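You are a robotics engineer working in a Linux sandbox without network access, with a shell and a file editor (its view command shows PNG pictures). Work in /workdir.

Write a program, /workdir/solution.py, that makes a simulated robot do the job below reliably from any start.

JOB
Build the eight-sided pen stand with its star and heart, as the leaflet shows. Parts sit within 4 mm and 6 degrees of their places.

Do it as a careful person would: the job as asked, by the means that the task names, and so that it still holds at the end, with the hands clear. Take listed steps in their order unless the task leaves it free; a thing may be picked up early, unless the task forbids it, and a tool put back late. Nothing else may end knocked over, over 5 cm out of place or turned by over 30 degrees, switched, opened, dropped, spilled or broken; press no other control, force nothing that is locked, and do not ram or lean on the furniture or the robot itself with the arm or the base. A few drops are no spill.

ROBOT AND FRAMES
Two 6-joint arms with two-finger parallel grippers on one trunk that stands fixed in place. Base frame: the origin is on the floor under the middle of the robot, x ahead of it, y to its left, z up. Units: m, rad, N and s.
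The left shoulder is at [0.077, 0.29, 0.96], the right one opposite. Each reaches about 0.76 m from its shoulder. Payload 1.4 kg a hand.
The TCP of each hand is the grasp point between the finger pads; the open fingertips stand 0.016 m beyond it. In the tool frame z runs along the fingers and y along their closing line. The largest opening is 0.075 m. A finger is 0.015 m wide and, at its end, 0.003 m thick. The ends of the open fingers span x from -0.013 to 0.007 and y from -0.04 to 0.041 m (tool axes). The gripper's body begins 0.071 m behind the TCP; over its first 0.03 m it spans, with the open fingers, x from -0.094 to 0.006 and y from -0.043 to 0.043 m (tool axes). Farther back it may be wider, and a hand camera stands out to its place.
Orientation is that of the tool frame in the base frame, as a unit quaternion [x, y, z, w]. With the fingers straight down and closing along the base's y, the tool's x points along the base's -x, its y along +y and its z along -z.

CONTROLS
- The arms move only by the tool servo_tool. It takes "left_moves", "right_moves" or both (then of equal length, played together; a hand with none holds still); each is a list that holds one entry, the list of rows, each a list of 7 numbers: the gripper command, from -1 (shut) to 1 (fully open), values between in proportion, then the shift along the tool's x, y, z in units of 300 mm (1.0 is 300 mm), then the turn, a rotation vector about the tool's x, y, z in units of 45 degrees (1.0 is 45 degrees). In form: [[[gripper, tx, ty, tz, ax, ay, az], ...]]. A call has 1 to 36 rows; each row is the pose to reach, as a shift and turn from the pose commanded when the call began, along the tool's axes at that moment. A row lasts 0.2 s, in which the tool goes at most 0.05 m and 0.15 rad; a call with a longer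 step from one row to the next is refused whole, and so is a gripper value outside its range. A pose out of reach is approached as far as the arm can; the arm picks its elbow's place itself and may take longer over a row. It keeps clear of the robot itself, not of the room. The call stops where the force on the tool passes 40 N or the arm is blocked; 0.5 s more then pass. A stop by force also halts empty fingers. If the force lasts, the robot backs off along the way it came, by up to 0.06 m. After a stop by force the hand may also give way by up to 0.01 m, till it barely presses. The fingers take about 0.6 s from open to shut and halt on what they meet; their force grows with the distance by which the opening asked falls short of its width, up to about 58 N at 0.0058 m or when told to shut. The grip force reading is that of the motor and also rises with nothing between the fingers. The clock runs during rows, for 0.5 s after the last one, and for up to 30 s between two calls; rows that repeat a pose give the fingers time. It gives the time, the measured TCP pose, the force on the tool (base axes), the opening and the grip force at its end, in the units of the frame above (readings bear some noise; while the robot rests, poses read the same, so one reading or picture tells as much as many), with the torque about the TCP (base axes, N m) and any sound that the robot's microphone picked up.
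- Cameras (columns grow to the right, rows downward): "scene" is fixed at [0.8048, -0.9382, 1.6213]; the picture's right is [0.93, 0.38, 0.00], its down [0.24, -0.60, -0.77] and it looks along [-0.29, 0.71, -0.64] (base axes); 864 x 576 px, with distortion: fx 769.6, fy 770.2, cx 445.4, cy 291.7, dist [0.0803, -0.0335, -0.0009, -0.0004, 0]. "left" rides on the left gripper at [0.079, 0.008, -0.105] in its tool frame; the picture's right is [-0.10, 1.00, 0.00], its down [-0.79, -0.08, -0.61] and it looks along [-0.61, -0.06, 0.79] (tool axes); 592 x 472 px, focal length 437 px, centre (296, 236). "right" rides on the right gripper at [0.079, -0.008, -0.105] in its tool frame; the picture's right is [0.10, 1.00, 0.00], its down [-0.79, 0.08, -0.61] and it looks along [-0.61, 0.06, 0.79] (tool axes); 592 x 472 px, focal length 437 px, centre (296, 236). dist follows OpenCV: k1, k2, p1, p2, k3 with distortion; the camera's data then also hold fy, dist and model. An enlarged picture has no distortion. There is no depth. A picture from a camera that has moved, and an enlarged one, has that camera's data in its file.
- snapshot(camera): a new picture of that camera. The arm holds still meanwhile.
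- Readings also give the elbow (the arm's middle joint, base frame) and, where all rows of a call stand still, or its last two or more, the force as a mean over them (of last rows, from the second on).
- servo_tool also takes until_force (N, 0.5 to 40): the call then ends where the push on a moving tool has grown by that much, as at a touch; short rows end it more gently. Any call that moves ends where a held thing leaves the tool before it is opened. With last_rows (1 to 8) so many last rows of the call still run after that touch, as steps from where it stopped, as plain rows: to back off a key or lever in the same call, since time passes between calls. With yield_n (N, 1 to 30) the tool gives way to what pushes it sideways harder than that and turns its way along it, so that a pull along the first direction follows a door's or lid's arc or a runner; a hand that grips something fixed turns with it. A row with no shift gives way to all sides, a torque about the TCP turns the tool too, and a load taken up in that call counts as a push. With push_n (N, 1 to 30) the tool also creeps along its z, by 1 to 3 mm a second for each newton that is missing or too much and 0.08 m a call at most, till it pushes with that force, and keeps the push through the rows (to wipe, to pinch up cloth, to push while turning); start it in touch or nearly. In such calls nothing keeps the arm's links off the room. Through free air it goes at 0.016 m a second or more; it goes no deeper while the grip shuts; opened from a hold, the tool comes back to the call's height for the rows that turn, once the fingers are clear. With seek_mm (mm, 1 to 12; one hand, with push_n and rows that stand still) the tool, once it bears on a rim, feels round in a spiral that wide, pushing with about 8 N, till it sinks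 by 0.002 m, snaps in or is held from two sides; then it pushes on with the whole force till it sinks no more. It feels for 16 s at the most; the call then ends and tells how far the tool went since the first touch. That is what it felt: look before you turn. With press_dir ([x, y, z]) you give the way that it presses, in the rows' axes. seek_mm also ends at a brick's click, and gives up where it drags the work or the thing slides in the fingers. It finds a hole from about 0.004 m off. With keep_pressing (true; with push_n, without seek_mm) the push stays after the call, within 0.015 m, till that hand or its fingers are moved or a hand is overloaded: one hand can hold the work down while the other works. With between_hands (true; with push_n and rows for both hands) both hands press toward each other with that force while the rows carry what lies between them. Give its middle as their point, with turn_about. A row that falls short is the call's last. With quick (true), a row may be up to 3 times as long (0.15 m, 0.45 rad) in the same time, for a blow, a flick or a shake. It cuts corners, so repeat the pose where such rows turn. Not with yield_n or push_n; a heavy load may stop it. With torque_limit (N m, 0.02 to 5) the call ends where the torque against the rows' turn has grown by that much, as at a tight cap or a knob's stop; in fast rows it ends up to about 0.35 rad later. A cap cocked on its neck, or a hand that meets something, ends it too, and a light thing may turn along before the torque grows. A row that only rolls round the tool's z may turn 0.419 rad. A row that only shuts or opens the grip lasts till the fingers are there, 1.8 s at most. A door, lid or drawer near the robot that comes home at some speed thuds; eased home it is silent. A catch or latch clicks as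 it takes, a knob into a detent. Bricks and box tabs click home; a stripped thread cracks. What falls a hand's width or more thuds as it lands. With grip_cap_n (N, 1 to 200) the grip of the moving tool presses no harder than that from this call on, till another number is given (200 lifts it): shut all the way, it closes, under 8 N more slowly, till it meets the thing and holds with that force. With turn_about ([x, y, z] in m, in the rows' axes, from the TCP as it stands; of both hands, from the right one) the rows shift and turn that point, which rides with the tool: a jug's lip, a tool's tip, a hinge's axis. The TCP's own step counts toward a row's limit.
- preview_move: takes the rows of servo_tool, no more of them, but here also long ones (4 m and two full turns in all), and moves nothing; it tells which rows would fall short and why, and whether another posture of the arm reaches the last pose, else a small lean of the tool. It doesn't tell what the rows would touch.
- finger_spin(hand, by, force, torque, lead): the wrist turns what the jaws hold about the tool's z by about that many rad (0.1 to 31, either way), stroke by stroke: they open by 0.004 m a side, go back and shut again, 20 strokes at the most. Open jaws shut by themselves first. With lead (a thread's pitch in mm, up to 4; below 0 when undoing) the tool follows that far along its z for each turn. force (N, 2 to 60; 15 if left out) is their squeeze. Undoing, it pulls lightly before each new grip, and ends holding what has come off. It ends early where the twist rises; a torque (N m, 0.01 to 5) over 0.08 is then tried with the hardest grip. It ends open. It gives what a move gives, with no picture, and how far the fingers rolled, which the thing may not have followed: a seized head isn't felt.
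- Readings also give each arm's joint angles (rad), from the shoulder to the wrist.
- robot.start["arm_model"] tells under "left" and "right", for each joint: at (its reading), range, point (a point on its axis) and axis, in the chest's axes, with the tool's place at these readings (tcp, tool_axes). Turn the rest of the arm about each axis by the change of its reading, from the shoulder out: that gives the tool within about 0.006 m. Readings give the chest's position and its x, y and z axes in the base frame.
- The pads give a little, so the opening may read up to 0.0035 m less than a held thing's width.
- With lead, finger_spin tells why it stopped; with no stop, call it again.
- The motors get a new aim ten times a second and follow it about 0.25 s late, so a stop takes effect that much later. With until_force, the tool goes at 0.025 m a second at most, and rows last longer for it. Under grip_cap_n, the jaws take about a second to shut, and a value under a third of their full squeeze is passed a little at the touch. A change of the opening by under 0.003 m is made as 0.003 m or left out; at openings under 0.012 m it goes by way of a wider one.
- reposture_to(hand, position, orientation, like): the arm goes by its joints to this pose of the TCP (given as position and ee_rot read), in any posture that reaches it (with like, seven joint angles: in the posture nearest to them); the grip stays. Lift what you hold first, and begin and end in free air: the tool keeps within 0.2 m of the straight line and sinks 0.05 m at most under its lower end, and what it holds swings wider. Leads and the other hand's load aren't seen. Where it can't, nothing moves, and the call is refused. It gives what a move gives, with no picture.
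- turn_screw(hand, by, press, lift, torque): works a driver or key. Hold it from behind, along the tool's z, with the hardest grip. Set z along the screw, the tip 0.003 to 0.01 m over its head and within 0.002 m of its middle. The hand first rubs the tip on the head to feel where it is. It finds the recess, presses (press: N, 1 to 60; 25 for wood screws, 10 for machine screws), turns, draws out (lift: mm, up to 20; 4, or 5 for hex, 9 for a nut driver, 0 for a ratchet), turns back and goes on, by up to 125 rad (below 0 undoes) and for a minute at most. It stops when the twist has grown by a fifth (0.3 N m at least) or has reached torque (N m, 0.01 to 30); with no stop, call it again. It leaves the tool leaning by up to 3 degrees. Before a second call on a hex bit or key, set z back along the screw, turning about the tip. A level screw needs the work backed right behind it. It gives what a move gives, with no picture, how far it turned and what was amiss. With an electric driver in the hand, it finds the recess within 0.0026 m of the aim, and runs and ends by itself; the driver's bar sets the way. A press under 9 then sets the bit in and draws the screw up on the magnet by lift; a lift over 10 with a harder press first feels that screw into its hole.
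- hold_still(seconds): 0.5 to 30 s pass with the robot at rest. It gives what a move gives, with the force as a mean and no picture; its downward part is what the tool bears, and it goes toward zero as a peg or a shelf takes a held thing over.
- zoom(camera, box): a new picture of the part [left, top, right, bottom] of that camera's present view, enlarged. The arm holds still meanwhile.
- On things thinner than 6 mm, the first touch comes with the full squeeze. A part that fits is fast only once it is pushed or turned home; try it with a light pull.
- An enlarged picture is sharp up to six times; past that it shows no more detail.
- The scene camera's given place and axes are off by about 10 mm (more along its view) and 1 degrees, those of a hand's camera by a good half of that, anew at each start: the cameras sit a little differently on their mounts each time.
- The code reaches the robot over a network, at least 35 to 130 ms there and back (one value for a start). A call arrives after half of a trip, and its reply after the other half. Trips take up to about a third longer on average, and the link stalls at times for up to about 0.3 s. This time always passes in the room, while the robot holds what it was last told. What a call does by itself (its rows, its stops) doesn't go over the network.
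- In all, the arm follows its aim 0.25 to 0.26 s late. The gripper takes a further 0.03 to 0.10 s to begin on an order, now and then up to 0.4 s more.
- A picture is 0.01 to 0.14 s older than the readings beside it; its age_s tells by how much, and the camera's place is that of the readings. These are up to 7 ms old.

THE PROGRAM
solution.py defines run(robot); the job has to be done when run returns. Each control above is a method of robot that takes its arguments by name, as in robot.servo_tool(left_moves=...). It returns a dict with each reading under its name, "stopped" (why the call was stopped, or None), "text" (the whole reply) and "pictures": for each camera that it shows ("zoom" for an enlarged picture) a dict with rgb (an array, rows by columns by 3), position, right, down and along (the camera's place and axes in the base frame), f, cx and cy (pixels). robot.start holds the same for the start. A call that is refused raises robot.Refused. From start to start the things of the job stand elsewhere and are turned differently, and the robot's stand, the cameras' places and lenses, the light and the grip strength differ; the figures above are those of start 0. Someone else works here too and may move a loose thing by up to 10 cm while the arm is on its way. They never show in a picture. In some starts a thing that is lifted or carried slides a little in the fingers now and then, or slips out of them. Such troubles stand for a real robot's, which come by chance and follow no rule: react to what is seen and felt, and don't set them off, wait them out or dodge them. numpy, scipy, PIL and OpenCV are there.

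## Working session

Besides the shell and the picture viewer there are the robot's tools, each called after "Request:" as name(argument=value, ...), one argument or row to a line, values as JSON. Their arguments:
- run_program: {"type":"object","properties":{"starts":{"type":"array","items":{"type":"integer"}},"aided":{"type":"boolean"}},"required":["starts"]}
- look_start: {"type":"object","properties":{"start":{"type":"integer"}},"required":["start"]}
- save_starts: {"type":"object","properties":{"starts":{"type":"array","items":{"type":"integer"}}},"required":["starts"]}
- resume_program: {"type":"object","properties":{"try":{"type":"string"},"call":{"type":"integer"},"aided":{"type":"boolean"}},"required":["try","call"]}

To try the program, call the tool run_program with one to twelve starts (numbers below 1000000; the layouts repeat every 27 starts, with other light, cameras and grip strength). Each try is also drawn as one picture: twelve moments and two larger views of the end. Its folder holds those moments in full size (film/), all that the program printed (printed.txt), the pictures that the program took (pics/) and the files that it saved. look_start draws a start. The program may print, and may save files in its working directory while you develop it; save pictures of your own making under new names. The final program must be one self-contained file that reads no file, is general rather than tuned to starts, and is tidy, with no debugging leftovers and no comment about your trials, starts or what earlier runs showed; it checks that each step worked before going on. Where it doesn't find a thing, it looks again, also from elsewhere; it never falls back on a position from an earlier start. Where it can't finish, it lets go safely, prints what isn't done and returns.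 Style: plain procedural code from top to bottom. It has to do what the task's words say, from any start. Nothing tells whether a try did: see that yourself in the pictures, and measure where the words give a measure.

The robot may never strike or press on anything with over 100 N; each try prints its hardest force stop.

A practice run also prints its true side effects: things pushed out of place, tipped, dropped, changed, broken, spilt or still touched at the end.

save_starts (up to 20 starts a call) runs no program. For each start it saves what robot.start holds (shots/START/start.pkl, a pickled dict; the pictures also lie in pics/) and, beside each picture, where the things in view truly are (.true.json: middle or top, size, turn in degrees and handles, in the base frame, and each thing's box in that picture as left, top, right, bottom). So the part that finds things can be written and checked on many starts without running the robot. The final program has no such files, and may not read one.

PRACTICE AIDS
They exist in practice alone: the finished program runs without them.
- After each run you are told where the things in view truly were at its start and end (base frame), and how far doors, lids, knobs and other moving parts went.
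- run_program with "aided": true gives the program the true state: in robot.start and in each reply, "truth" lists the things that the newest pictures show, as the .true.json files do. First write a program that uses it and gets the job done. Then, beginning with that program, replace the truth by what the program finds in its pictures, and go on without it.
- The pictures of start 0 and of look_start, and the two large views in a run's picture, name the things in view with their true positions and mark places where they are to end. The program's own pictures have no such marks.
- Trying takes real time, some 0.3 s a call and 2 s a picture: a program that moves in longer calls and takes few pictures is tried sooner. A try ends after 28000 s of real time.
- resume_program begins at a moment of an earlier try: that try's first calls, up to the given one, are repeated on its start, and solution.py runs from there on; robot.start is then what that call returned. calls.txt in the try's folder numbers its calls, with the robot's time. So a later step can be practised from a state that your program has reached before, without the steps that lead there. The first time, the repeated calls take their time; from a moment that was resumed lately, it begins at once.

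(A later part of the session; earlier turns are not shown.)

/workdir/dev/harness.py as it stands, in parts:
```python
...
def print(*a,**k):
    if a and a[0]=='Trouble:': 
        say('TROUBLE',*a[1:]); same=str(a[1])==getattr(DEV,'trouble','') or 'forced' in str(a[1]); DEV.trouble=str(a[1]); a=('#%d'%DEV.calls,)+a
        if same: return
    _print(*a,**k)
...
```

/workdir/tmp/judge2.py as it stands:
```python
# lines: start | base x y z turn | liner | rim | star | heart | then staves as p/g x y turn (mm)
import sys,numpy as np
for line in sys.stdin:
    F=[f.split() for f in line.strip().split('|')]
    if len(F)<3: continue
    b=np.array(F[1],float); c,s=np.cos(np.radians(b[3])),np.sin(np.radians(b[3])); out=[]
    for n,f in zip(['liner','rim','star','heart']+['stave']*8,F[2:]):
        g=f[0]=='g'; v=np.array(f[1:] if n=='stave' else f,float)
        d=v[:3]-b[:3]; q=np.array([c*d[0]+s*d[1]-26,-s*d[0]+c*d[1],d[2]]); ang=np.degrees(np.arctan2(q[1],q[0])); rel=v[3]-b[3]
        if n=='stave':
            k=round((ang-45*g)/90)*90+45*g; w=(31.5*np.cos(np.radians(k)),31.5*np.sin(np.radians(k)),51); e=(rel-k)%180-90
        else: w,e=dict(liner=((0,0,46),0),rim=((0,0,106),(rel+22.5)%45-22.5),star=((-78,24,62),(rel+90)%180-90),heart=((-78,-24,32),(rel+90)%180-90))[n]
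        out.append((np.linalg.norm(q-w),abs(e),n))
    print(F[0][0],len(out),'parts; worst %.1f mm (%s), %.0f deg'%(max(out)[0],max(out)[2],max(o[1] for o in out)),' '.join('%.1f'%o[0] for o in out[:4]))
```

```bash
cd /workdir && python3 tmp/judge2.py <<'EOF'
373|563 -66 760 15|588 -60 806 0|589 -59 866 60|507 -57 822 15|519 -103 792 14|p 617 -52 811 -75|g 604 -34 811 -29|p 597 -90 811 -165|g 614 -75 811 -120|p 580 -29 811 -165|g 573 -87 811 -29|p 558 -68 811 -75|g 561 -44 811 -120
383|512 -123 760 8|538 -120 806 0|539 -120 866 -127|457 -107 822 8|464 -154 792 7|p 542 -151 811 -172|g 556 -96 811 -37|p 568 -116 811 -82|g 562 -138 811 -127|p 508 -124 811 -82|g 519 -145 811 -37|p 534 -90 811 -172|g 513 -102 811 -127
384|524 -92 760 12|550 -86 806 0|550 -86 866 58|469 -79 822 11|479 -126 792 11|p 580 -79 811 -77|g 567 -60 811 -32|p 557 -117 811 -168|g 576 -103 811 -123|p 543 -55 811 -167|g 534 -112 811 -33|p 520 -92 811 -78|g 523 -69 811 -123
385|494 -21 760 10|519 -17 806 0|520 -18 866 100|439 -6 822 10|447 -53 792 9|p 549 -12 811 -80|g 538 8 811 -35|p 525 -48 811 -170|g 544 -34 811 -125|p 514 14 811 -170|g 502 -43 811 -35|p 489 -22 811 -80|g 494 1 811 -125
386|497 -99 760 8|523 -96 806 0|522 -96 866 -83|442 -79 822 8|449 -130 792 7|p 527 -126 811 -171|g 541 -71 811 -37|p 554 -91 811 -82|g 547 -114 811 -126|p 491 -100 811 -82|g 504 -121 811 -37|p 519 -65 811 -172|g 499 -77 811 -127
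387|570 -15 760 20|595 -7 806 0|596 -6 866 19|515 -13 822 20|530 -55 792 19|p 605 -36 811 -160|g 608 21 811 -25|p 623 4 811 -70|g 622 -20 811 -115|p 566 -17 811 -70|g 582 -35 811 -25|p 584 22 811 -161|g 567 7 811 -116
388|521 -5 760 15|547 2 806 0|547 2 866 105|466 4 822 15|478 -42 792 15|p 577 11 811 -74|g 562 30 811 -29|p 555 -28 811 -165|g 574 -14 811 -120|p 538 32 811 -165|g 531 -25 811 -30|p 516 -6 811 -75|g 519 18 811 -120
389|532 -130 760 8|557 -126 806 0|558 -125 866 53|477 -114 822 8|484 -161 792 7|p 562 -157 811 -172|g 575 -102 811 -36|p 587 -121 811 -82|g 583 -144 811 -127|p 526 -131 811 -81|g 539 -151 811 -36|p 553 -95 811 -171|g 533 -108 811 -127
390|514 -78 760 12|539 -73 806 0|539 -73 866 -78|458 -63 822 12|469 -113 792 11|p 569 -67 811 -77|g 557 -48 811 -32|p 546 -103 811 -168|g 565 -89 811 -123|p 533 -42 811 -167|g 523 -100 811 -33|p 509 -80 811 -78|g 513 -56 811 -123
391|497 -88 760 10|522 -84 806 0|523 -83 866 144|441 -73 822 10|449 -118 792 9|p 552 -78 811 -80|g 540 -59 811 -35|p 528 -114 811 -170|g 548 -101 811 -125|p 517 -52 811 -170|g 504 -109 811 -35|p 492 -89 811 -80|g 497 -66 811 -126
392|539 -65 760 9|564 -61 806 0|564 -61 866 98|484 -49 822 9|491 -98 792 9|p 594 -57 811 -81|g 583 -37 811 -36|p 569 -92 811 -171|g 590 -80 811 -126|p 560 -30 811 -171|g 546 -86 811 -36|p 534 -66 811 -81|g 539 -42 811 -126
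393|540 -65 760 11|565 -60 806 0|566 -60 866 -34|485 -52 822 11|494 -99 792 11|p 571 -90 811 -168|g 582 -34 811 -33|p 595 -54 811 -78|g 591 -77 811 -123|p 535 -66 811 -78|g 548 -86 811 -34|p 559 -29 811 -169|g 540 -43 811 -123
EOF
grep -v "servo_tool$\|zoom$" runs/085_start373/calls.txt | head; grep -l "was blocked" runs/*/printed.txt runs/*/log.txt 2>/dev/null | head -20; sed -n 1,130p runs/085_start373/calls.txt | awk '{printf "%s:%s%s ", $1,$2,substr($4,1,1)}'
```

```text
373 12 parts; worst 2.0 mm (stave), 1 deg 0.7 0.9 0.8 0.4
383 12 parts; worst 1.9 mm (stave), 1 deg 0.7 1.4 0.6 0.2
384 12 parts; worst 2.0 mm (stave), 1 deg 0.8 0.8 0.9 0.9
385 12 parts; worst 1.9 mm (stave), 1 deg 0.8 1.6 0.5 0.7
386 12 parts; worst 3.5 mm (star), 1 deg 0.7 1.0 3.5 0.2
387 12 parts; worst 3.5 mm (star), 1 deg 1.1 1.6 3.5 0.7
388 12 parts; worst 1.6 mm (star), 1 deg 0.9 0.9 1.6 1.1
389 12 parts; worst 2.2 mm (stave), 1 deg 0.8 1.4 0.6 0.2
390 12 parts; worst 2.3 mm (star), 1 deg 0.6 0.6 2.3 1.1
391 12 parts; worst 2.8 mm (heart), 1 deg 0.8 0.6 0.7 2.8
392 12 parts; worst 2.0 mm (stave), 1 deg 0.7 0.7 0.4 1.2
393 12 parts; worst 1.4 mm (stave), 1 deg 0.5 0.5 0.9 0.7
runs/024_start6/printed.txt
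runs/037_start83/printed.txt
runs/037_start91/printed.txt
runs/040_start140/printed.txt
runs/045_start166/printed.txt
runs/047_start22/printed.txt
runs/059_start146/printed.txt
runs/069_start329/printed.txt
runs/070_start344/printed.txt
runs/072_start344/printed.txt
runs/073_start344/printed.txt
runs/073_start346/printed.txt
runs/085_start373/printed.txt
runs/024_start6/log.txt
runs/037_start83/log.txt
runs/037_start91/log.txt
runs/040_start140/log.txt
runs/045_start166/log.txt
runs/059_start146/log.txt
runs/073_start344/log.txt
1:3.1s 2:6.4s 3:6.5z 4:19.4z 5:19.6z 6:19.8z 7:20.1z 8:20.2z 9:23.0z 10:23.2z 11:23.4z 12:23.6z 13:26.1s 14:26.2z 15:29.5s 16:29.6z 17:31.6s 18:31.7z 19:35.2s 20:35.3z 21:37.8s 22:37.9z 23:41.6s 24:41.7z 25:44.4s 26:48.9s 27:49.0z 28:52.2s 29:52.3z 30:54.1s 31:54.2z 32:57.7s 33:57.8z 34:59.9s 35:60.0z 36:64.4s 37:64.5z 38:64.7z 39:64.9z 40:65.1z 41:65.2z 42:66.2z 43:68.1s 44:72.1s 45:77.1s 46:82.0s 47:82.0z 48:84.1s 49:85.3s 50:88.5s 51:90.7s 52:93.1s 53:96.7s 54:98.3s 55:100.9s 56:105.2s 57:107.0s 58:107.1z 59:107.2z 60:107.4z 61:107.6z 62:109.6s 63:115.1s 64:117.7s 65:122.4s 66:122.5z 67:122.7z 68:122.8z 69:123.0z 70:123.1z 71:125.1s 72:130.2s 73:135.2s 74:140.0s 75:140.1z 76:142.6s 77:144.2s 78:147.6s 79:149.2s 80:151.6s 81:156.7s 82:156.8z 83:156.9z 84:157.1z 85:159.1s 86:164.2s 87:169.2s 88:174.0s 89:174.1z 90:176.2s 91:177.8s 92:180.6s 93:182.2s 94:184.8s 95:189.9s 96:190.0z 97:190.1z 98:190.3z 99:190.4z 100:190.7z 101:192.3s 102:196.6s 103:202.0s 104:206.8s 105:206.9z 106:209.2s 107:212.6s 108:214.8s 109:217.8s 110:217.9z 111:218.1z 112:223.2s 113:228.0s 114:228.1z 115:228.3z 116:230.2s 117:232.0s 118:232.1z 119:232.3z 120:232.5z 121:232.6z 122:234.3s 123:236.9s 124:237.0z 125:237.2z 126:241.9s 127:242.1z 128:242.2z 129:244.0s 130:247.0s 
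```

View /workdir/runs/085_start373/film.png

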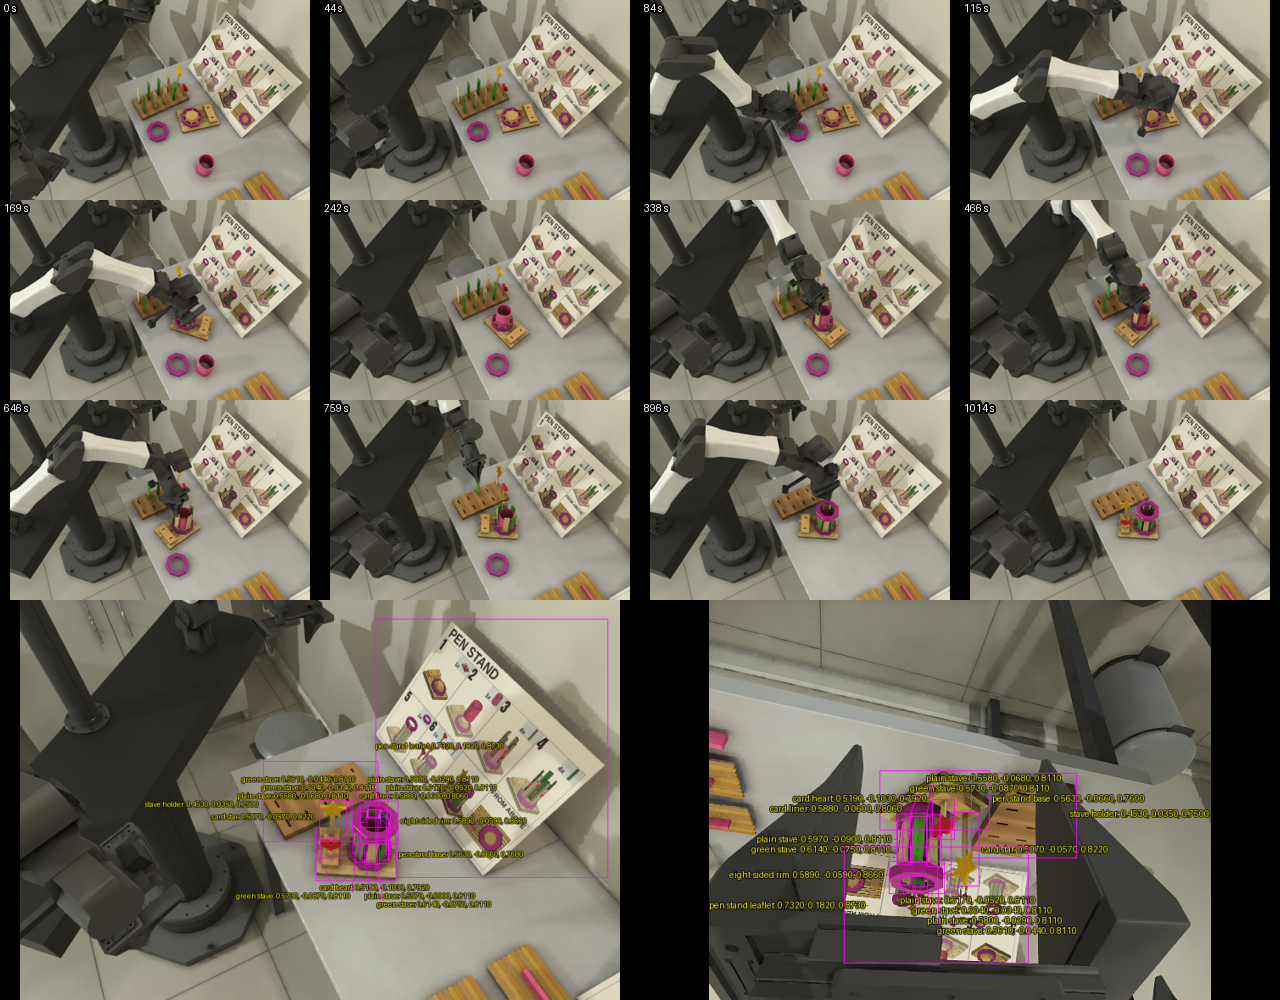

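```bash
cd /workdir && sed -n '/^def begin/,/^def park/p' solution.py; sed -n '/^def survey/,/^# ---/p' solution.py; tail -4 runs/083_start373/calls.txt; grep -n "robot.start" solution.py
```

```text
def begin(robot):
    """Sets up what is known of the job: as yet only the cameras and the arms."""
    job.robot, job.reading = robot, robot.start
    job.arms, job.lenses, job.poses, job.kinds, job.stands_in, job.holds = {}, {}, {}, {}, {}, {}
    job.fitted, job.misses = set(), []
    job.focus = np.array([0.55, -0.1, TABLE])
    for camera in ("scene", "left", "right"):
        picture = robot.start["pictures"][camera]
        white = white_of(picture["rgb"])
        view = make_view(picture, white)
        job.lenses[camera] = dict(white=white, f=view["f"], centre=view["centre"], size=view["size"])
        if camera == "scene":
            job.scene_camera = view["camera"]
        else:
            job.arms[camera] = SimpleNamespace(
                aim=joints(camera), sent=joints(camera), grip=1.0, sag=np.zeros(6), errors=np.zeros(len(ERROR_SPREAD)),
                load=None, hold=None, mount=inv(read_tool(camera)) @ view["camera"], sightings=[], tips=None)


def park(hand):
def survey():
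    """Finds all parts and the free part of the table, then learns each arm's errors."""
    job.poses.clear()
    park("right")
    park("left")
    find_holder()
    for name in ("liner", "base", "rim"):
        job.kinds[name], job.poses[name] = name, shift(z=TABLE)
        if not find(name):
            raise Stuck(f"the {name} is not to be seen")
    job.room = map_table(look("scene"), things_of(standing()))
    choose_work_place()
    for hand in ("left", "right"):
        learn_arm(hand, ["holder", "base", "liner"] + group_of("holder")[1:])
        park(hand)


# ---------------------------------------------------------------- taking hold, measuring what is held, letting go
123 225.8 s zoom
124 230.1 s zoom
125 230.3 s zoom
126 230.5 s zoom
1043:    job.robot, job.reading = robot, robot.start
1048:        picture = robot.start["pictures"][camera]
```

```bash
cd /workdir && cp final_v9.py solution.py && cat >> solution.py <<'EOF'


_run, _set_aside = run, set_aside


def set_aside(name, path, keep_clear=None):
    print("aside", name, "to make way" if keep_clear is not None else "")
    _set_aside(name, path, keep_clear)


def run(robot):
    start = dict(robot.hold_still(seconds=0.5))
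    start["pictures"] = {c: robot.snapshot(camera=c)["pictures"][c] for c in ("scene", "left", "right")}
    _run(SimpleNamespace(start=start, Refused=robot.Refused, **{n: getattr(robot, n) for n in ("servo_tool", "zoom", "snapshot", "hold_still")}))
EOF
grep -o 'call("[a-z_]*"' final_v9.py | sort | uniq -c
```

```text
      1 call("servo_tool"
      1 call("zoom"
```

Request:
resume_program(
  try="083_start373",
  call=126,
)

```text
start 373: the program ran to its end; ended at 455 s after 125 calls; force stops 0; side effects: none; picture: runs/086_start373/film.png
truly, at the start (base frame, m): pen stand base middle [0.627, -0.002, 0.76], turned -147.0 degrees; card liner middle [0.7, -0.202, 0.776], turned 149.0 degrees; eight-sided rim middle [0.492, -0.115, 0.749], turned 84.0 degrees; card star middle [0.501, 0.127, 0.814], turned -43.0 degrees; card heart middle [0.544, 0.085, 0.784], turned -43.0 degrees; plain stave middle [0.374, -0.013, 0.803], turned -43.0 degrees; green stave middle [0.406, 0.021, 0.803], turned -43.0 degrees; plain stave middle [0.445, -0.016, 0.803], turned -43.0 degrees; green stave middle [0.414, -0.05, 0.803], turned -43.0 degrees; plain stave middle [0.477, 0.017, 0.803], turned -43.0 degrees; green stave middle [0.437, 0.054, 0.803], turned -43.0 degrees; plain stave middle [0.469, 0.088, 0.803], turned -43.0 degrees; green stave middle [0.508, 0.051, 0.803], turned -43.0 degrees; stave holder middle [0.455, 0.034, 0.75], turned -43.0 degrees
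truly, at the end (base frame, m): pen stand base middle [0.578, -0.071, 0.76], turned 145.0 degrees; card liner middle [0.789, -0.143, 0.776], turned 165.0 degrees; eight-sided rim middle [0.673, -0.249, 0.749], turned 46.0 degrees; card star middle [0.501, 0.127, 0.814], turned -43.0 degrees; card heart middle [0.544, 0.085, 0.784], turned -43.0 degrees; plain stave middle [0.374, -0.013, 0.803], turned -43.0 degrees; green stave middle [0.406, 0.021, 0.803], turned -43.0 degrees; plain stave middle [0.445, -0.016, 0.803], turned -43.0 degrees; green stave middle [0.414, -0.05, 0.803], turned -43.0 degrees; plain stave middle [0.477, 0.017, 0.803], turned -43.0 degrees; green stave middle [0.437, 0.054, 0.803], turned -43.0 degrees; plain stave middle [0.469, 0.088, 0.803], turned -43.0 degrees; green stave middle [0.508, 0.051, 0.803], turned -43.0 degrees; stave holder middle [0.455, 0.034, 0.75], turned -43.0 degrees; pen stand leaflet middle [0.732, 0.182, 0.873], turned -45.0 degrees
Trouble: the right hand missed the base part
aside liner 
aside rim to make way
Trouble: the right hand missed the liner part
aside liner 
Trouble: there is no place in reach for the liner
aside liner 
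Trouble: there is no place in reach for the liner
aside liner 
Trouble: there is no place in reach for the liner
aside liner 
Trouble: there is no place in reach for the liner
aside liner 
Trouble: there is no place in reach for the liner
aside liner 
Trouble: there is no place in reach for the liner
aside liner 
Trouble: there is no place in reach for the liner
Not done: put on the liner; set stave 1; set stave 2; set stave 3; set stave 4; set stave 5; set stave 6; set stave 7; set stave 8; put on the rim; set the star; set the heart; make sure that the star still stands straight
```

```bash
cd /workdir && cp final_v9.py solution.py && cmp final_v9.py solution.py && echo restored && wc -l solution.py && ls runs | tail -20 && cat runs/086_start373/printed.txt | tail -60
```

```text
restored
2044 solution.py
083_start376
083_start377
083_start378
083_start379
083_start380
083_start381
083_start382
085_start373
085_start383
085_start384
085_start385
085_start386
085_start387
085_start388
085_start389
085_start390
085_start391
085_start392
085_start393
086_start373
Trouble: the right hand missed the base part
aside liner 
aside rim to make way
Trouble: the right hand missed the liner part
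aside liner 
Trouble: there is no place in reach for the liner
aside liner 
Trouble: there is no place in reach for the liner
aside liner 
Trouble: there is no place in reach for the liner
aside liner 
Trouble: there is no place in reach for the liner
aside liner 
Trouble: there is no place in reach for the liner
aside liner 
Trouble: there is no place in reach for the liner
aside liner 
Trouble: there is no place in reach for the liner
Not done: put on the liner; set stave 1; set stave 2; set stave 3; set stave 4; set stave 5; set stave 6; set stave 7; set stave 8; put on the rim; set the star; set the heart; make sure that the star still stands straight
```

```bash
cd /workdir && ls src dev && wc -l src/* && cat runs/086_start373/calls.txt | sed -n 120,200p
```

```text
dev:
base0.py
build.py
ck.py
dry.py
drylib.py
ed.py
errs.py
geo1.py
geo2.py
geo3.py
harness.py
kin.py
kp.py
lib.py
mcredo.py
mcshow.py
mont.py
monte.py
pics.py
replay.py
shares.py
sub.py
sum.py
t1.py
taps.py
z1.py
zc.py

src:
a_geo.py
b_shapes.py
c_vision.py
d_arm.py
e_robot.py
f_space.py
g_look.py
g_room.py
h_start.py
i_handle.py
j_base.py
k_fallen.py
m_build.py
y_run.py
   81 src/a_geo.py
  101 src/b_shapes.py
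  270 src/c_vision.py
   68 src/d_arm.py
  158 src/e_robot.py
  109 src/f_space.py
  204 src/g_look.py
   42 src/g_room.py
   73 src/h_start.py
  193 src/i_handle.py
  242 src/j_base.py
  195 src/k_fallen.py
  297 src/m_build.py
   11 src/y_run.py
 2044 total
120 220.8 s zoom
121 225.4 s zoom
122 225.6 s zoom
123 225.8 s zoom
124 230.1 s zoom
125 230.3 s zoom
126 230.5 s zoom
127 231.6 s hold_still
128 231.7 s snapshot
129 231.8 s snapshot
130 231.9 s snapshot
131 233.3 s servo_tool
132 234.3 s servo_tool
133 234.4 s zoom
134 245.3 s zoom
135 245.5 s zoom
136 245.7 s zoom
137 245.9 s zoom
138 246.0 s zoom
139 248.4 s zoom
140 248.6 s zoom
141 248.9 s zoom
142 249.0 s zoom
143 251.5 s servo_tool
144 251.6 s zoom
145 254.9 s servo_tool
146 255.0 s zoom
147 257.2 s servo_tool
148 257.3 s zoom
149 260.8 s servo_tool
150 260.9 s zoom
151 263.3 s servo_tool
152 263.4 s zoom
153 267.0 s servo_tool
154 267.1 s zoom
155 269.8 s servo_tool
156 274.0 s servo_tool
157 274.1 s zoom
158 277.3 s servo_tool
159 277.4 s zoom
160 279.2 s servo_tool
161 279.4 s zoom
162 282.8 s servo_tool
163 283.1 s zoom
164 285.1 s servo_tool
165 285.2 s zoom
166 289.4 s servo_tool
167 289.5 s zoom
168 289.7 s zoom
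169 289.9 s zoom
170 290.1 s zoom
171 290.2 s zoom
172 292.2 s servo_tool
173 297.2 s servo_tool
174 302.2 s servo_tool
175 307.1 s servo_tool
176 307.1 s zoom
177 309.2 s servo_tool
178 311.4 s servo_tool
179 313.0 s servo_tool
180 315.9 s servo_tool
181 320.9 s servo_tool
182 322.7 s servo_tool
183 322.8 s zoom
184 323.0 s zoom
185 323.1 s zoom
186 323.3 s zoom
187 323.5 s zoom
188 325.4 s servo_tool
189 330.4 s servo_tool
190 335.4 s servo_tool
191 340.3 s servo_tool
192 340.4 s zoom
193 342.4 s servo_tool
194 344.0 s servo_tool
195 346.1 s servo_tool
196 347.7 s servo_tool
197 350.3 s servo_tool
198 355.1 s servo_tool
199 355.2 s zoom
200 355.4 s zoom
```

View /workdir/runs/086_start373/film.png

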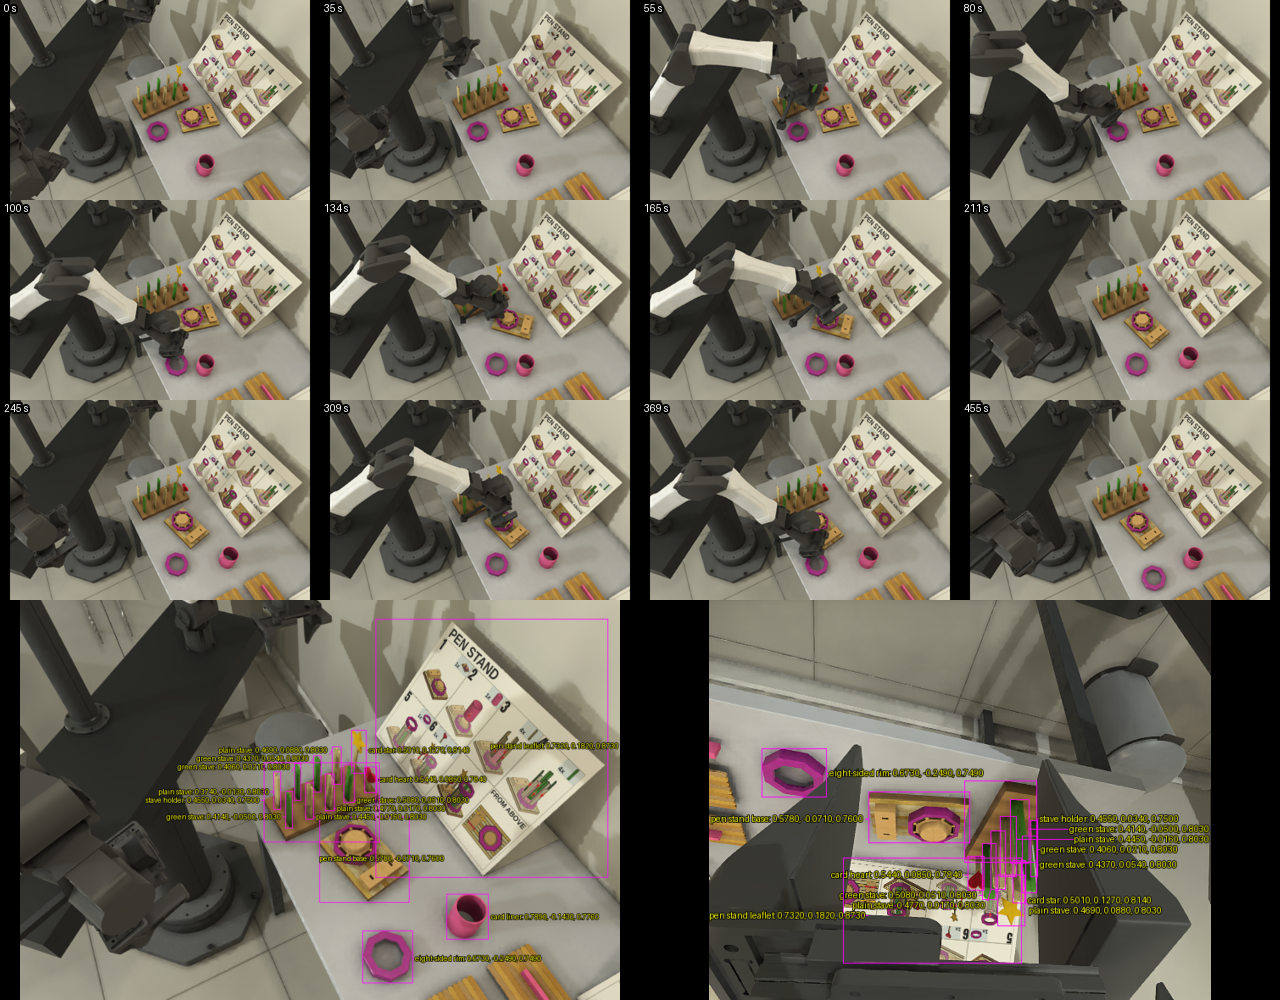

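```bash
cd /workdir && cat runs/086_start373/calls.txt | sed -n 200,330p | tr '\n' ';' ; echo; ls runs/086_start373 runs/086_start373/pics | head -30; cat dev/pics.py
```

```text
200 355.4 s zoom;201 355.6 s zoom;202 355.7 s zoom;203 356.2 s zoom;204 358.0 s servo_tool;205 362.2 s servo_tool;206 367.2 s servo_tool;207 367.3 s zoom;208 369.4 s servo_tool;209 371.8 s servo_tool;210 374.0 s servo_tool;211 375.5 s servo_tool;212 379.1 s servo_tool;213 380.7 s servo_tool;214 383.3 s servo_tool;215 387.5 s servo_tool;216 389.3 s servo_tool;217 389.4 s zoom;218 389.7 s zoom;219 391.3 s servo_tool;220 396.3 s servo_tool;221 401.7 s servo_tool;222 406.6 s servo_tool;223 406.6 s zoom;224 408.5 s servo_tool;225 409.9 s servo_tool;226 416.7 s servo_tool;227 418.3 s servo_tool;228 420.8 s servo_tool;229 426.8 s servo_tool;230 428.6 s servo_tool;231 428.7 s zoom;232 428.9 s zoom;233 429.1 s zoom;234 433.1 s zoom;235 433.3 s zoom;236 433.4 s zoom;237 437.4 s zoom;238 437.6 s zoom;239 437.8 s zoom;240 441.7 s zoom;241 441.9 s zoom;242 442.0 s zoom;243 446.1 s zoom;244 446.3 s zoom;245 446.4 s zoom;246 450.5 s zoom;247 450.6 s zoom;248 450.8 s zoom;249 454.9 s zoom;250 455.1 s zoom;251 455.2 s zoom;
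runs/086_start373:
calls.txt
film
film.png
pics
printed.txt
solution.py

runs/086_start373/pics:
153_zoom.json
153_zoom.png
155_scene.json
155_scene.png
156_left.json
156_left.png
157_right.json
157_right.png
160_zoom.json
160_zoom.png
161_zoom.json
161_zoom.png
163_zoom.json
163_zoom.png
164_zoom.json
164_zoom.png
165_zoom.json
165_zoom.png
166_zoom.json
166_zoom.png
167_zoom.json
# pics.py RUNDIR cols scale call|lo-hi ...   montage of the zoom pictures at these calls
import sys,glob,cv2
sys.path.insert(0,'/workdir/dev'); from mont import montage
def zooms(d):
    calls=[int(l.split()[0]) for l in open(d+'/calls.txt') if l.strip().endswith('zoom')]
    pics=sorted(glob.glob(d+'/pics/*_zoom.png'),key=lambda f:int(f.split('/')[-1].split('_')[0]))
    return dict(zip(calls[len(calls)-len(pics):],pics))
if __name__=='__main__':
    d=sys.argv[1] if '/' in sys.argv[1] else 'runs/'+sys.argv[1]; Z=zooms(d); want=[]
    for a in sys.argv[4:]:
        lo,hi=(map(int,a.split('-')) if '-' in a else (int(a),int(a))); want+=[c for c in Z if lo<=c<=hi]
    montage([cv2.imread(Z[c]) for c in want],int(sys.argv[2]),float(sys.argv[3]),labels=[str(c) for c in want])
```

```bash
cd /workdir && cat src/i_handle.py src/j_base.py
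```

```text
# ---------------------------------------------------------------- taking hold, measuring what is held, letting go

PAD = np.array([-4.5, 0, 5.5]) * MM
# For each kind of thing: the opening to come down with, its width between the fingers (mm), and the squeeze (N).
GRIPS = dict(liner=(75, 56, 8), rim=(34, 13.5, 30), plain=(26, 3, 200), green=(26, 3, 200), star=(26, 4, 200), heart=(26, 4, 200))
# For each part that goes into a hole: how high it is gripped, half its foot's width (mm), its lean on entering
# (degrees, forward and sideways), and the opening to let go with (mm).
STICKS = dict(plain=(108, 9.75, 5, 4.5, 14), green=(108, 9.75, 5, 7, 14),
              star=(112, 4.75, -10, 2, 26), heart=(66, 4.75, -10, 2, 22))


def pad_pose(point, heading, tilt):
    """As hand_pose, with the middle of the finger pads at the point."""
    return hand_pose(point, heading, tilt) @ pose(-PAD)


def load_pose(hand):
    return tool(hand) @ job.arms[hand].hold


def tool_for(hand, frame):
    """The tool pose that gives the load this pose."""
    return frame @ inv(job.arms[hand].hold)


def facing(hand, name, hold, spot):
    """The spot, turned as far as the thing's symmetry allows so that the hand points away from its shoulder."""
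    period = PERIOD[job.kinds[name]]
    return spot @ turn(z=period * round(wrap(bearing(hand, spot[:3, 3]) - heading_of(spot @ inv(hold))) / period))


def upright(name):
    return about(2, yaw_of(job.poses[name]), job.poses[name][:3, 3])


def as_taken(name, grasp):
    """The pose that a thing takes when the fingers close on it: upright, and the rim with a wall flat between them."""
    pad = pose(carry(grasp, PAD))
    skew = wrap(heading_of(grasp) - yaw_of(job.poses[name]), 45 * DEG) if name == "rim" else 0
    return pad @ turn(z=skew) @ inv(pad) @ upright(name)


def wobble():
    """Poses of the rim, from the level of the staves' tops, that draw in the staves that lean out.

    Its low side goes round, coming down outside each stave and rising again farther in.
    """
    return [shift(6 * MM * np.cos(angle), 6 * MM * np.sin(angle)) @ turn(-7 * DEG * np.sin(low), 7 * DEG * np.cos(low))
            for angle in np.arange(0, 570, 15) * DEG for low in [max(angle - 90 * DEG, 0)]]


def grasps_on(hand, name):
    """Tool poses in which to take a part, the best first. A liner at the end of the reach is taken with the very fingertips."""
    kind, frame = job.kinds[name], upright(name)
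    way = bearing(hand, frame[:3, 3])
    if kind == "liner":
        outward = (frame[:3, 3] - carry(foot_of(job.arms[hand].errors), shoulder(hand))) * (1, 1, 0)
        foot = frame[:3, 3] - unit(outward) * np.clip(np.linalg.norm(outward) - 0.746, 0, 0.018)
        return [pad_pose(foot + (0.056 + 0.0003 * (tilt - 45)) * UP, way + swing * DEG, tilt * DEG)
                for tilt in range(45, 71, 5) for swing in (0, 20, -20, 40, -40)]
    if kind == "rim":
        frame = frame @ turn(z=45 * DEG * round(wrap(way - yaw_of(frame)) / (45 * DEG)))
        flats = [frame @ turn(z=swing * DEG) for swing in (0, 45, -45)]
        ways = [(2.3, 0, tilt) for tilt in (45, 50, 55)] + [(-4, skew, 55) for skew in (0, 20, -20)]
        return [pad_pose(carry(flat, np.array([along, side * 33.3, 20]) * MM), yaw_of(flat) + skew * DEG, tilt * DEG)
                for along, skew, tilt in ways for flat in flats for side in (1, -1)]
    spot = carry(frame, np.array([3, 0, STICKS[kind][0]]) * MM)
    return [pad_pose(spot, yaw_of(frame), tilt * DEG) for tilt in (*range(35, 71, 5), 47.5)]


def choose_grasp(hand, name, spot):
    """The grasp that is best clear and in reach both where the part is and where it is to go; None if there is none."""
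    kind = job.kinds[name]
    width, lean = GRIPS[kind][0] * MM, STICKS[kind][2] * DEG if kind in STICKS else 0
    best, best_merit = None, 0
    for grasp in grasps_on(hand, name):
        hold = inv(grasp) @ as_taken(name, grasp)
        place = facing(hand, name, hold, spot)
        stops = [place, lifted(place, 0.02), lifted(place, 0.035) @ turn(y=lean)]
        swayed = [lifted(place, 0.011) @ sway for sway in wobble()[6:30:3] if name == "rim" and spot[2, 3] > TABLE + 0.1]
        poses = [grasp, lifted(grasp, 0.03)] + [stop @ inv(hold) for stop in stops]
        slack = min(joints_for(hand, frame)[1] for frame in poses + [stop @ inv(hold) for stop in swayed])
        gap = min(clearances(hand, poses[:2], width, [name]).min(),
                  clearances(hand, poses[2:], width, [name] + (group_of("base") if name in STAVES else [])).min())
        merit = (min(slack, 0.012 if name == "rim" else 0.02) + 2 * min(gap, 0.006)) / (1 + misses_like(grasp) // 2)
        if slack > 6 * MM and gap > 2 * MM and merit > best_merit + 1 * MM:
            best, best_merit = grasp, merit
    return best


def misses_like(grasp):
    """How many grasps like this one have failed since the last one that held."""
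    return sum(np.hypot(*np.divide(gap_between(grasp, missed), (0.02, 15 * DEG))) < 1 for missed in job.misses)


def pinch(hand, name, grasp, wide, width, force):
    """Comes down on a grasp with the fingers so wide, and shuts them; they have to stop at about this width."""
    support = job.stands_in.get(name, name)
    job.misses.append(grasp)
    grip(hand, wide)
    travel(hand, raised(hand, grasp, 0.045, 0.03 if name == "liner" else 0.0))
    settle(hand, lifted(grasp, 0.026))
    if not is_in_place(support):
        raise Stuck(f"the {job.kinds[support]} is not where it was")
    step_through(hand, grasp, pace=0.004)
    if gap_between(tool(hand), grasp)[0] > 3.5 * MM:
        nudge(hand, grasp)
    if abs(grip(hand, 0, force, 4 if force > 10 else 8) - width) > max(2 * MM, 0.2 * width):
        raise Stuck(f"the {hand} hand missed the {job.kinds[name]} part")
    job.misses.clear()


def pick(hand, names, spot):
    """Lifts one of these parts, held so that it can be put at the spot."""
    arm = job.arms[hand]
    if arm.load:
        return
    locate(job.stands_in.get(names[0], names[0]))
    for name in names:
        grasp = choose_grasp(hand, name, spot)
        if grasp is not None:
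            break
    else:
        raise Stuck(f"the {hand} hand cannot reach the {job.kinds[names[0]]} part")
    wide, width, force = GRIPS[job.kinds[name]]
    job.holds[name] = inv(grasp) @ as_taken(name, grasp)
    pinch(hand, name, grasp, wide * MM, width * MM, force)
    off_centre = (inv(grasp) @ tool(hand))[1, 3]
    arm.load, arm.hold = name, shift(y=off_centre) @ inv(tool(hand)) @ as_taken(name, grasp)
    job.stands_in.pop(name, None)
    step_through(hand, lifted(grasp, 0.02), raised(hand, grasp, 0.04, 0), pace=0.006)


def stand_views(cameras, points, doubt, others):
    """Views of the base and these points, each matched to the base.

    The scene camera tells if the base has moved. If it has not, yet a hand's view misses it, that arm's errors are learnt anew.
    """
    views = []
    for camera in cameras:
        base = things_of(["base"])
        wanted = np.vstack([carry(job.poses["base"], np.c_[circle(0.055, 8), np.full(8, 0.02)]), points])
        view = look(camera, wanted, doubt + 6 * MM)
        if camera != "scene":
            share = aim_camera(view, base, others, 8 * MM)
            if share < 0.4 and views and sight(camera, look(camera), ["base", "holder"], 0.06):
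                view = look(camera, wanted, doubt + 6 * MM)
                share = aim_camera(view, base, others, 8 * MM)
            if share >= 0.4:
                views.append(view)
        elif not is_hidden(view, base):
            motion, share = fit([view], base, others, reaches_for(2.5 * doubt), LEVEL)
            if share < 0.4:
                raise Stuck("the base is not where it was")
            displace(group_of("base"), motion)
            views.append(view)
    if not views:
        raise Stuck("the base is not to be seen")
    return views


def measure(hand, name, frame, doubt, spread, pivot):
    """Matches a part near a pose at the base, through the scene camera and that of the other hand. Gives its pose, or None."""
    part = [(job.kinds[name], frame)]
    views = stand_views(["scene", other_hand(hand)], points_of(part), doubt, things_of(standing("base", name)) + part)
    motion, share = best_fit(views, part, things_of(standing(name)), doubt, spread, pivot)
    return motion @ frame if share > 0.45 else None


def measure_load(hand, doubt, needed=True):
    """Measures how the hand holds its load, and once more if that is not as expected. Gives whether the load was to be seen."""
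    arm = job.arms[hand]
    spread = [doubt] * 3 + [doubt / 0.5, doubt / 0.06, doubt / 0.5]
    for _ in range(2):
        seen = measure(hand, arm.load, load_pose(hand), doubt, spread, tool(hand) @ pose(PAD))
        if seen is not None and gap_between(seen, load_pose(hand))[0] < 6 * MM:
            break
    if seen is not None:
        arm.hold = inv(tool(hand)) @ seen
    elif needed:
        raise Stuck(f"the {job.kinds[arm.load]} part is not where the {hand} hand should hold it")
    return seen is not None


def let_go(hand, width, place):
    """Opens the fingers, rises, and notes the load's place."""
    arm = job.arms[hand]
    here = tool(hand)
    job.poses[arm.load], arm.load = place, None
    grip(hand, width)
    step_through(hand, lifted(here, 0.02), raised(hand, here, 0.05, 0), pace=0.006)


# ---------------------------------------------------------------- sliding and turning the base
# The left hand sets staves whose faces lie along its arm, so the base is turned for each pair of pockets.
# A turn of the base is told by the direction of its block, counted from the left arm's direction.

PLATE = prism(box(-104, 52, -52, 52), 6, 6.1, 0)["points"][:-4:12]
RADIUS = dict(liner=28 * MM, rim=43 * MM)
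# How far the fingers may lean at a part on the table, with the hand's camera still clear of it.
FLATTEST = dict(liner=66 * DEG, rim=56 * DEG)
PLAIN_TURNS, GREEN_TURNS = [0, -90], [-45, -135]


def plate_points(frames):
    return np.vstack([carry(frame, PLATE) for frame in frames])


def work_pose(block, across=None):
    """The base's pose beside the holder for a turn of it."""
    for along in np.arange(0.135, 0.2, 0.005):
        ring = carry(job.poses["holder"], (along, job.across if across is None else across, 0))
        frame = about(2, bearing("left", ring) + (block + 180) * DEG, ring)
        if gaps_to(plate_points([frame]), things_of(["holder"])).min() > 0.01:
            break
    return frame


def work_sweep(across=None):
    return [work_pose(block, across) for block in range(0, -136, -15)]


def choose_work_place():
    """Picks the place along the holder at which the base has most room to turn."""
    job.across = max(np.arange(-0.08, 0.05, 0.01), key=lambda across: min(
        room_at(plate_points(work_sweep(across))).min(), 0.035) - 0.1 * abs(across + 0.03))
    job.focus = work_pose(-90)[:3, 3]


def loose_parts():
    return [name for name in standing() if name in RADIUS and name not in job.stands_in]


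def in_the_way(name, path):
    centre = job.poses[name][None, :3, 3] + 6 * MM * UP
    gaps = np.linalg.norm(plate_points(path) - centre, axis=1).reshape(len(path), -1).min(1) - RADIUS[name]
    return gaps.min() < min(0.012, gaps[0] - 2 * MM)


def base_routes(goal):
    """Ways for the base to slide to a goal, turning either way round about some place."""
    start = job.poses["base"]
    swing = wrap(yaw_of(goal) - yaw_of(start))
    first, last = start[:3, 3], goal[:3, 3]
    grid = [carry(job.poses["holder"], (x, y, 0)) for x in np.arange(0.14, 0.33, 0.03) for y in np.arange(-0.11, 0.08, 0.03)]
    for via in [(first + last) / 2, first, last] + grid:
        for angle in (swing, swing - np.copysign(2 * np.pi, swing)):
            for share in (0.5, 0):
                stops = np.array([(*first, 0), (*via, share * angle), (*via, (1 - share) * angle), (*last, angle)])
                lengths = np.r_[0, np.cumsum(np.linalg.norm(np.diff(stops, axis=0) * (1, 1, 1, 0.1), axis=1) + 1e-6)]
                marks = np.linspace(0, lengths[-1], int(lengths[-1] / 0.008) + 3)
                rows = np.array([np.interp(marks, lengths, column) for column in stops.T]).T
                yield lengths[-1], [about(2, yaw_of(start) + row[3], row[:3]) for row in rows]


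def plan_slide(goal):
    """The base's poses on the shortest way that is clear of the holder and the table's limits, and of loose parts if it can."""
    def cost(route):
        length, path = route
        points = plate_points(path)
        gaps = np.minimum(room_at(points) - 5 * MM, gaps_to(points, things_of(["holder"]))).reshape(len(path), -1).min(1)
        farthest = max(np.hypot(*(frame[:3, 3] - shoulder("right"))[:2]) for frame in path[1:])
        return (length + 60 * max(min(0.008, gaps[0]) - gaps.min(), 0) + 20 * max(farthest - 0.69, 0)
                + 0.3 * sum(in_the_way(name, path) for name in loose_parts()))
    return min(base_routes(goal), key=cost)[1]


def approaches(name, obstacles):
    """The right hand's points in each grasp on a loose part that is in reach and clear of these things."""
    own = hand_points("right", GRIPS[name][0] * MM)
    hands = [carry(grasp, own) for grasp in grasps_on("right", name) if in_reach("right", [grasp, lifted(grasp, 0.03)])]
    return [points for points in hands if gaps_to(points, obstacles).min() > 2 * MM]


def make_way(name):
    """Sets the other loose part aside if it lies where the right hand has to be to take this one."""
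    hands = approaches(name, things_of(standing(*loose_parts())))
    if hands and not approaches(name, things_of(standing(name))):
        set_aside("rim" if name == "liner" else "liner", [job.poses["base"]], hands[0])


def set_aside(name, path, keep_clear=None):
    """Puts a loose part on a free spot, away from these poses of the base, the hand that slides it and any points to keep clear."""
    arm = job.arms["right"]
    if not arm.load and keep_clear is None:
        make_way(name)

    def way_onto(spot, swing=0):
        goal = tool_for("right", facing("right", name, arm.hold, spot) @ turn(z=swing * DEG))
        lean = max(tilt_of(goal) - FLATTEST[name], 0)
        return lifted(spot @ turn(*lean * goal[:3, 1]) @ inv(spot) @ goal, RADIUS[name] * np.sin(lean))

    def ways_onto(spot):
        goals = [way_onto(spot, swing) for swing in (0, 45, -45, 90, -90, 110, -110)]
        return [goal for goal in goals if is_free("right", goal, name)]

    def suits(spot):
        if keep_clear is not None and gaps_to(keep_clear, [(name, spot)]).min() < 15 * MM:
            return False
        return ways_onto(spot) if arm.load else choose_grasp("right", name, spot) is not None

    spots = np.array([(x, y, TABLE) for x in np.arange(0.2, 0.8, 0.015) for y in np.arange(-0.55, 0.3, 0.015)])
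    obstacles = [("base", frame) for frame in path[::2]] + things_of(standing(name))
    distance = np.linalg.norm((spots - shoulder("right"))[:, :2], axis=1)
    margins = [room_at(spots) - RADIUS[name], gaps_to(spots + 6 * MM * UP, obstacles) - RADIUS[name] - 0.01,
               0.69 - distance, distance - 0.42, carry(inv(job.poses["holder"]), spots)[:, 0]]
    if name == "liner":
        wrists = [frame[:3, 3] - 0.11 * turn(z=bearing("right", frame[:3, 3]))[:3, 0] for frame in path]
        margins.append(cKDTree(wrists).query(spots)[0] - 0.07)
    margin = np.min(margins, 0)
    way = np.linalg.norm(spots - job.poses[name][:3, 3], axis=1)
    camera_to_stand = np.linalg.norm(spots - 0.14 * unit((spots - shoulder("right")) * (1, 1, 0)) - job.focus, axis=1)
    merit = (np.minimum(margin, 0.025) - 0.04 * way - 0.1 * np.maximum(distance - 0.62, 0)
             - 0.5 * np.maximum(0.1 - camera_to_stand, 0))
    choices = [pose(spots[k]) for k in np.argsort(-merit) if margin[k] > 0][::3]
    spot = next(filter(suits, choices), None)
    if spot is None:
        raise Stuck(f"there is no place in reach for the {name}")
    pick("right", [name], spot)
    goal = next(iter(ways_onto(spot)), way_onto(spot))
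    travel("right", raised("right", goal, 0.04, 0))
    step_through("right", lifted(goal, 0.02), lifted(goal, -1.5 * MM))
    let_go("right", GRIPS[name][0] * MM, spot @ turn(z=yaw_of(goal @ arm.hold)))
    park("right")
    locate(name)


def lies_as(kind):
    """Whether the liner is found as this kind of thing: upright, or tipped."""
    job.kinds["liner"] = kind
    return refit("liner", 0.02) or find("liner")


def stand_up():
    """Makes sure that the loose liner stands. If it has tipped over, it is taken near one end and put on the other."""
    arm = job.arms["right"]
    if lies_as("liner"):
        return
    if not lies_as("tipped"):
        raise Stuck("the liner is not to be seen")
    park("left")
    for roll, tilt, way in product((0, 12, -12, 24, -24), range(55, 24, -5), (0, np.pi)):
        lying = job.poses["liner"] @ turn(z=way)
        grasp = lying @ shift(-0.02, 0, 0.028) @ turn(x=roll * DEG) @ pad_pose((0, 0, 0.003), 0, tilt * DEG)
        if is_free("right", grasp, "liner"):
            break
    else:
        raise Stuck("the right hand cannot reach the tipped liner")
    wide, width, force = GRIPS["liner"]
    pinch("right", "liner", grasp, wide * MM, width * MM, force)
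    job.kinds["liner"], arm.load, arm.hold = "liner", "liner", inv(tool("right")) @ lying @ ON_SIDE
    step_through("right", lifted(grasp, 0.02), raised("right", grasp, 0.05, 0), pace=0.006)
    set_aside("liner", [job.poses["base"]])


def base_grasps():
    """Ways to hold the base: by a stave that stands in it, else by its boss. Each as (thing, tool pose, width, opening, force)."""
    staves = [name for name in group_of("base") if name in STAVES]
    for name in staves:
        frame = job.poses[name]
        for quarter in range(4):
            heading, width = yaw_of(frame) + quarter * 90 * DEG, (0.003, 0.019)[quarter % 2]
            if abs(wrap(heading - bearing("right", frame[:3, 3]))) < 80 * DEG:
                for tilt in (35, 45, 55):
                    yield name, pad_pose(carry(frame, (0, 0, 0.109)), heading, tilt * DEG), width, width + 0.02, 200
    if group_of("base") == ["base"]:
        boss = carry(job.poses["base"], (0, 0, 0.046))
        for tilt in range(35, 61, 5):
            for swing in sorted(range(-60, 61, 15), key=abs):
                yield "base", pad_pose(boss, bearing("right", boss) + swing * DEG, tilt * DEG), 0.047, FULL_OPENING, 200


def plan_stroke(path):
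    """The grasp with which the right hand gets the base farthest along the path, and how many poses that is."""
    best, best_merit = (None, 0), 0
    for choice in base_grasps():
        name, grasp, _, wide, _ = choice
        tools = [frame @ inv(path[0]) @ grasp for frame in path]
        count = next((k for k, frame in enumerate(tools) if not in_reach("right", [frame, lifted(frame, 0.03)])), len(path))
        gap = clearances("right", [grasp], wide, [name])[0]
        if count + 1 <= best_merit or count < 2 or gap < 1 * MM:
            continue
        count = int(np.cumprod(clearances("right", tools[:count], wide, group_of("base")) > 8 * MM).sum())
        merit = (count + min(gap, 0.006) / 0.01) / (1 + 2 * misses_like(grasp))
        if count > 1 and merit > best_merit:
            best, best_merit = (choice, count), merit
    return best


def slide_base(choice, path):
    """Takes hold of the base, slides it along these poses and lets go where it has got to."""
    name, grasp, width, wide, force = choice
    pinch("right", name, grasp, wide, width, force)
    relative = inv(job.poses["base"]) @ tool("right")
    job.arms["right"].aim = joints("right")
    play("right", [joints_for("right", lifted(frame @ relative, 1.5 * MM))[0] for frame in path + path[-1:]])
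    displace(group_of("base"), path[-1] @ inv(job.poses["base"]))
    if name != "base" and refit("base", 0.02):
        step_through("right", job.poses["base"] @ relative)
    here = tool("right")
    grip("right", min(wide, width + 0.014) if name != "base" else wide)
    step_through("right", lifted(here, 0.02), raised("right", here, 0.05, 0), pace=0.006)


def bring_base(block):
    """Gets the base to its place beside the holder, turned as asked, with no loose part where it has to turn.

    A short stroke can be lost in the play of the stave that is held; then nearly there will do.
    """
    if "liner" in loose_parts() and not job.arms["right"].load:
        stand_up()
    miss_before = np.inf
    for _ in range(7):
        locate("base")
        goal = work_pose(block)
        miss = np.divide(gap_between(job.poses["base"], goal), (0.015, 7 * DEG)).max()
        if miss < 1 or miss_before - 0.2 < miss < 1.7:
            return
        park("left")
        for name in loose_parts():
            locate(name)
        path = plan_slide(goal)
        choice, count = plan_stroke(path)
        blocking = [name for name in loose_parts() if in_the_way(name, path) or (name == "liner" and count < min(len(path), 5))]
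        if job.arms["right"].load or blocking:
            set_aside(job.arms["right"].load or blocking[0], path + work_sweep())
        elif choice is None:
            raise Stuck("the right hand gets no hold on the base")
        else:
            slide_base(choice, path[:count])
            park("right")
            miss_before = miss
    raise Stuck("the base does not get to its place")
```

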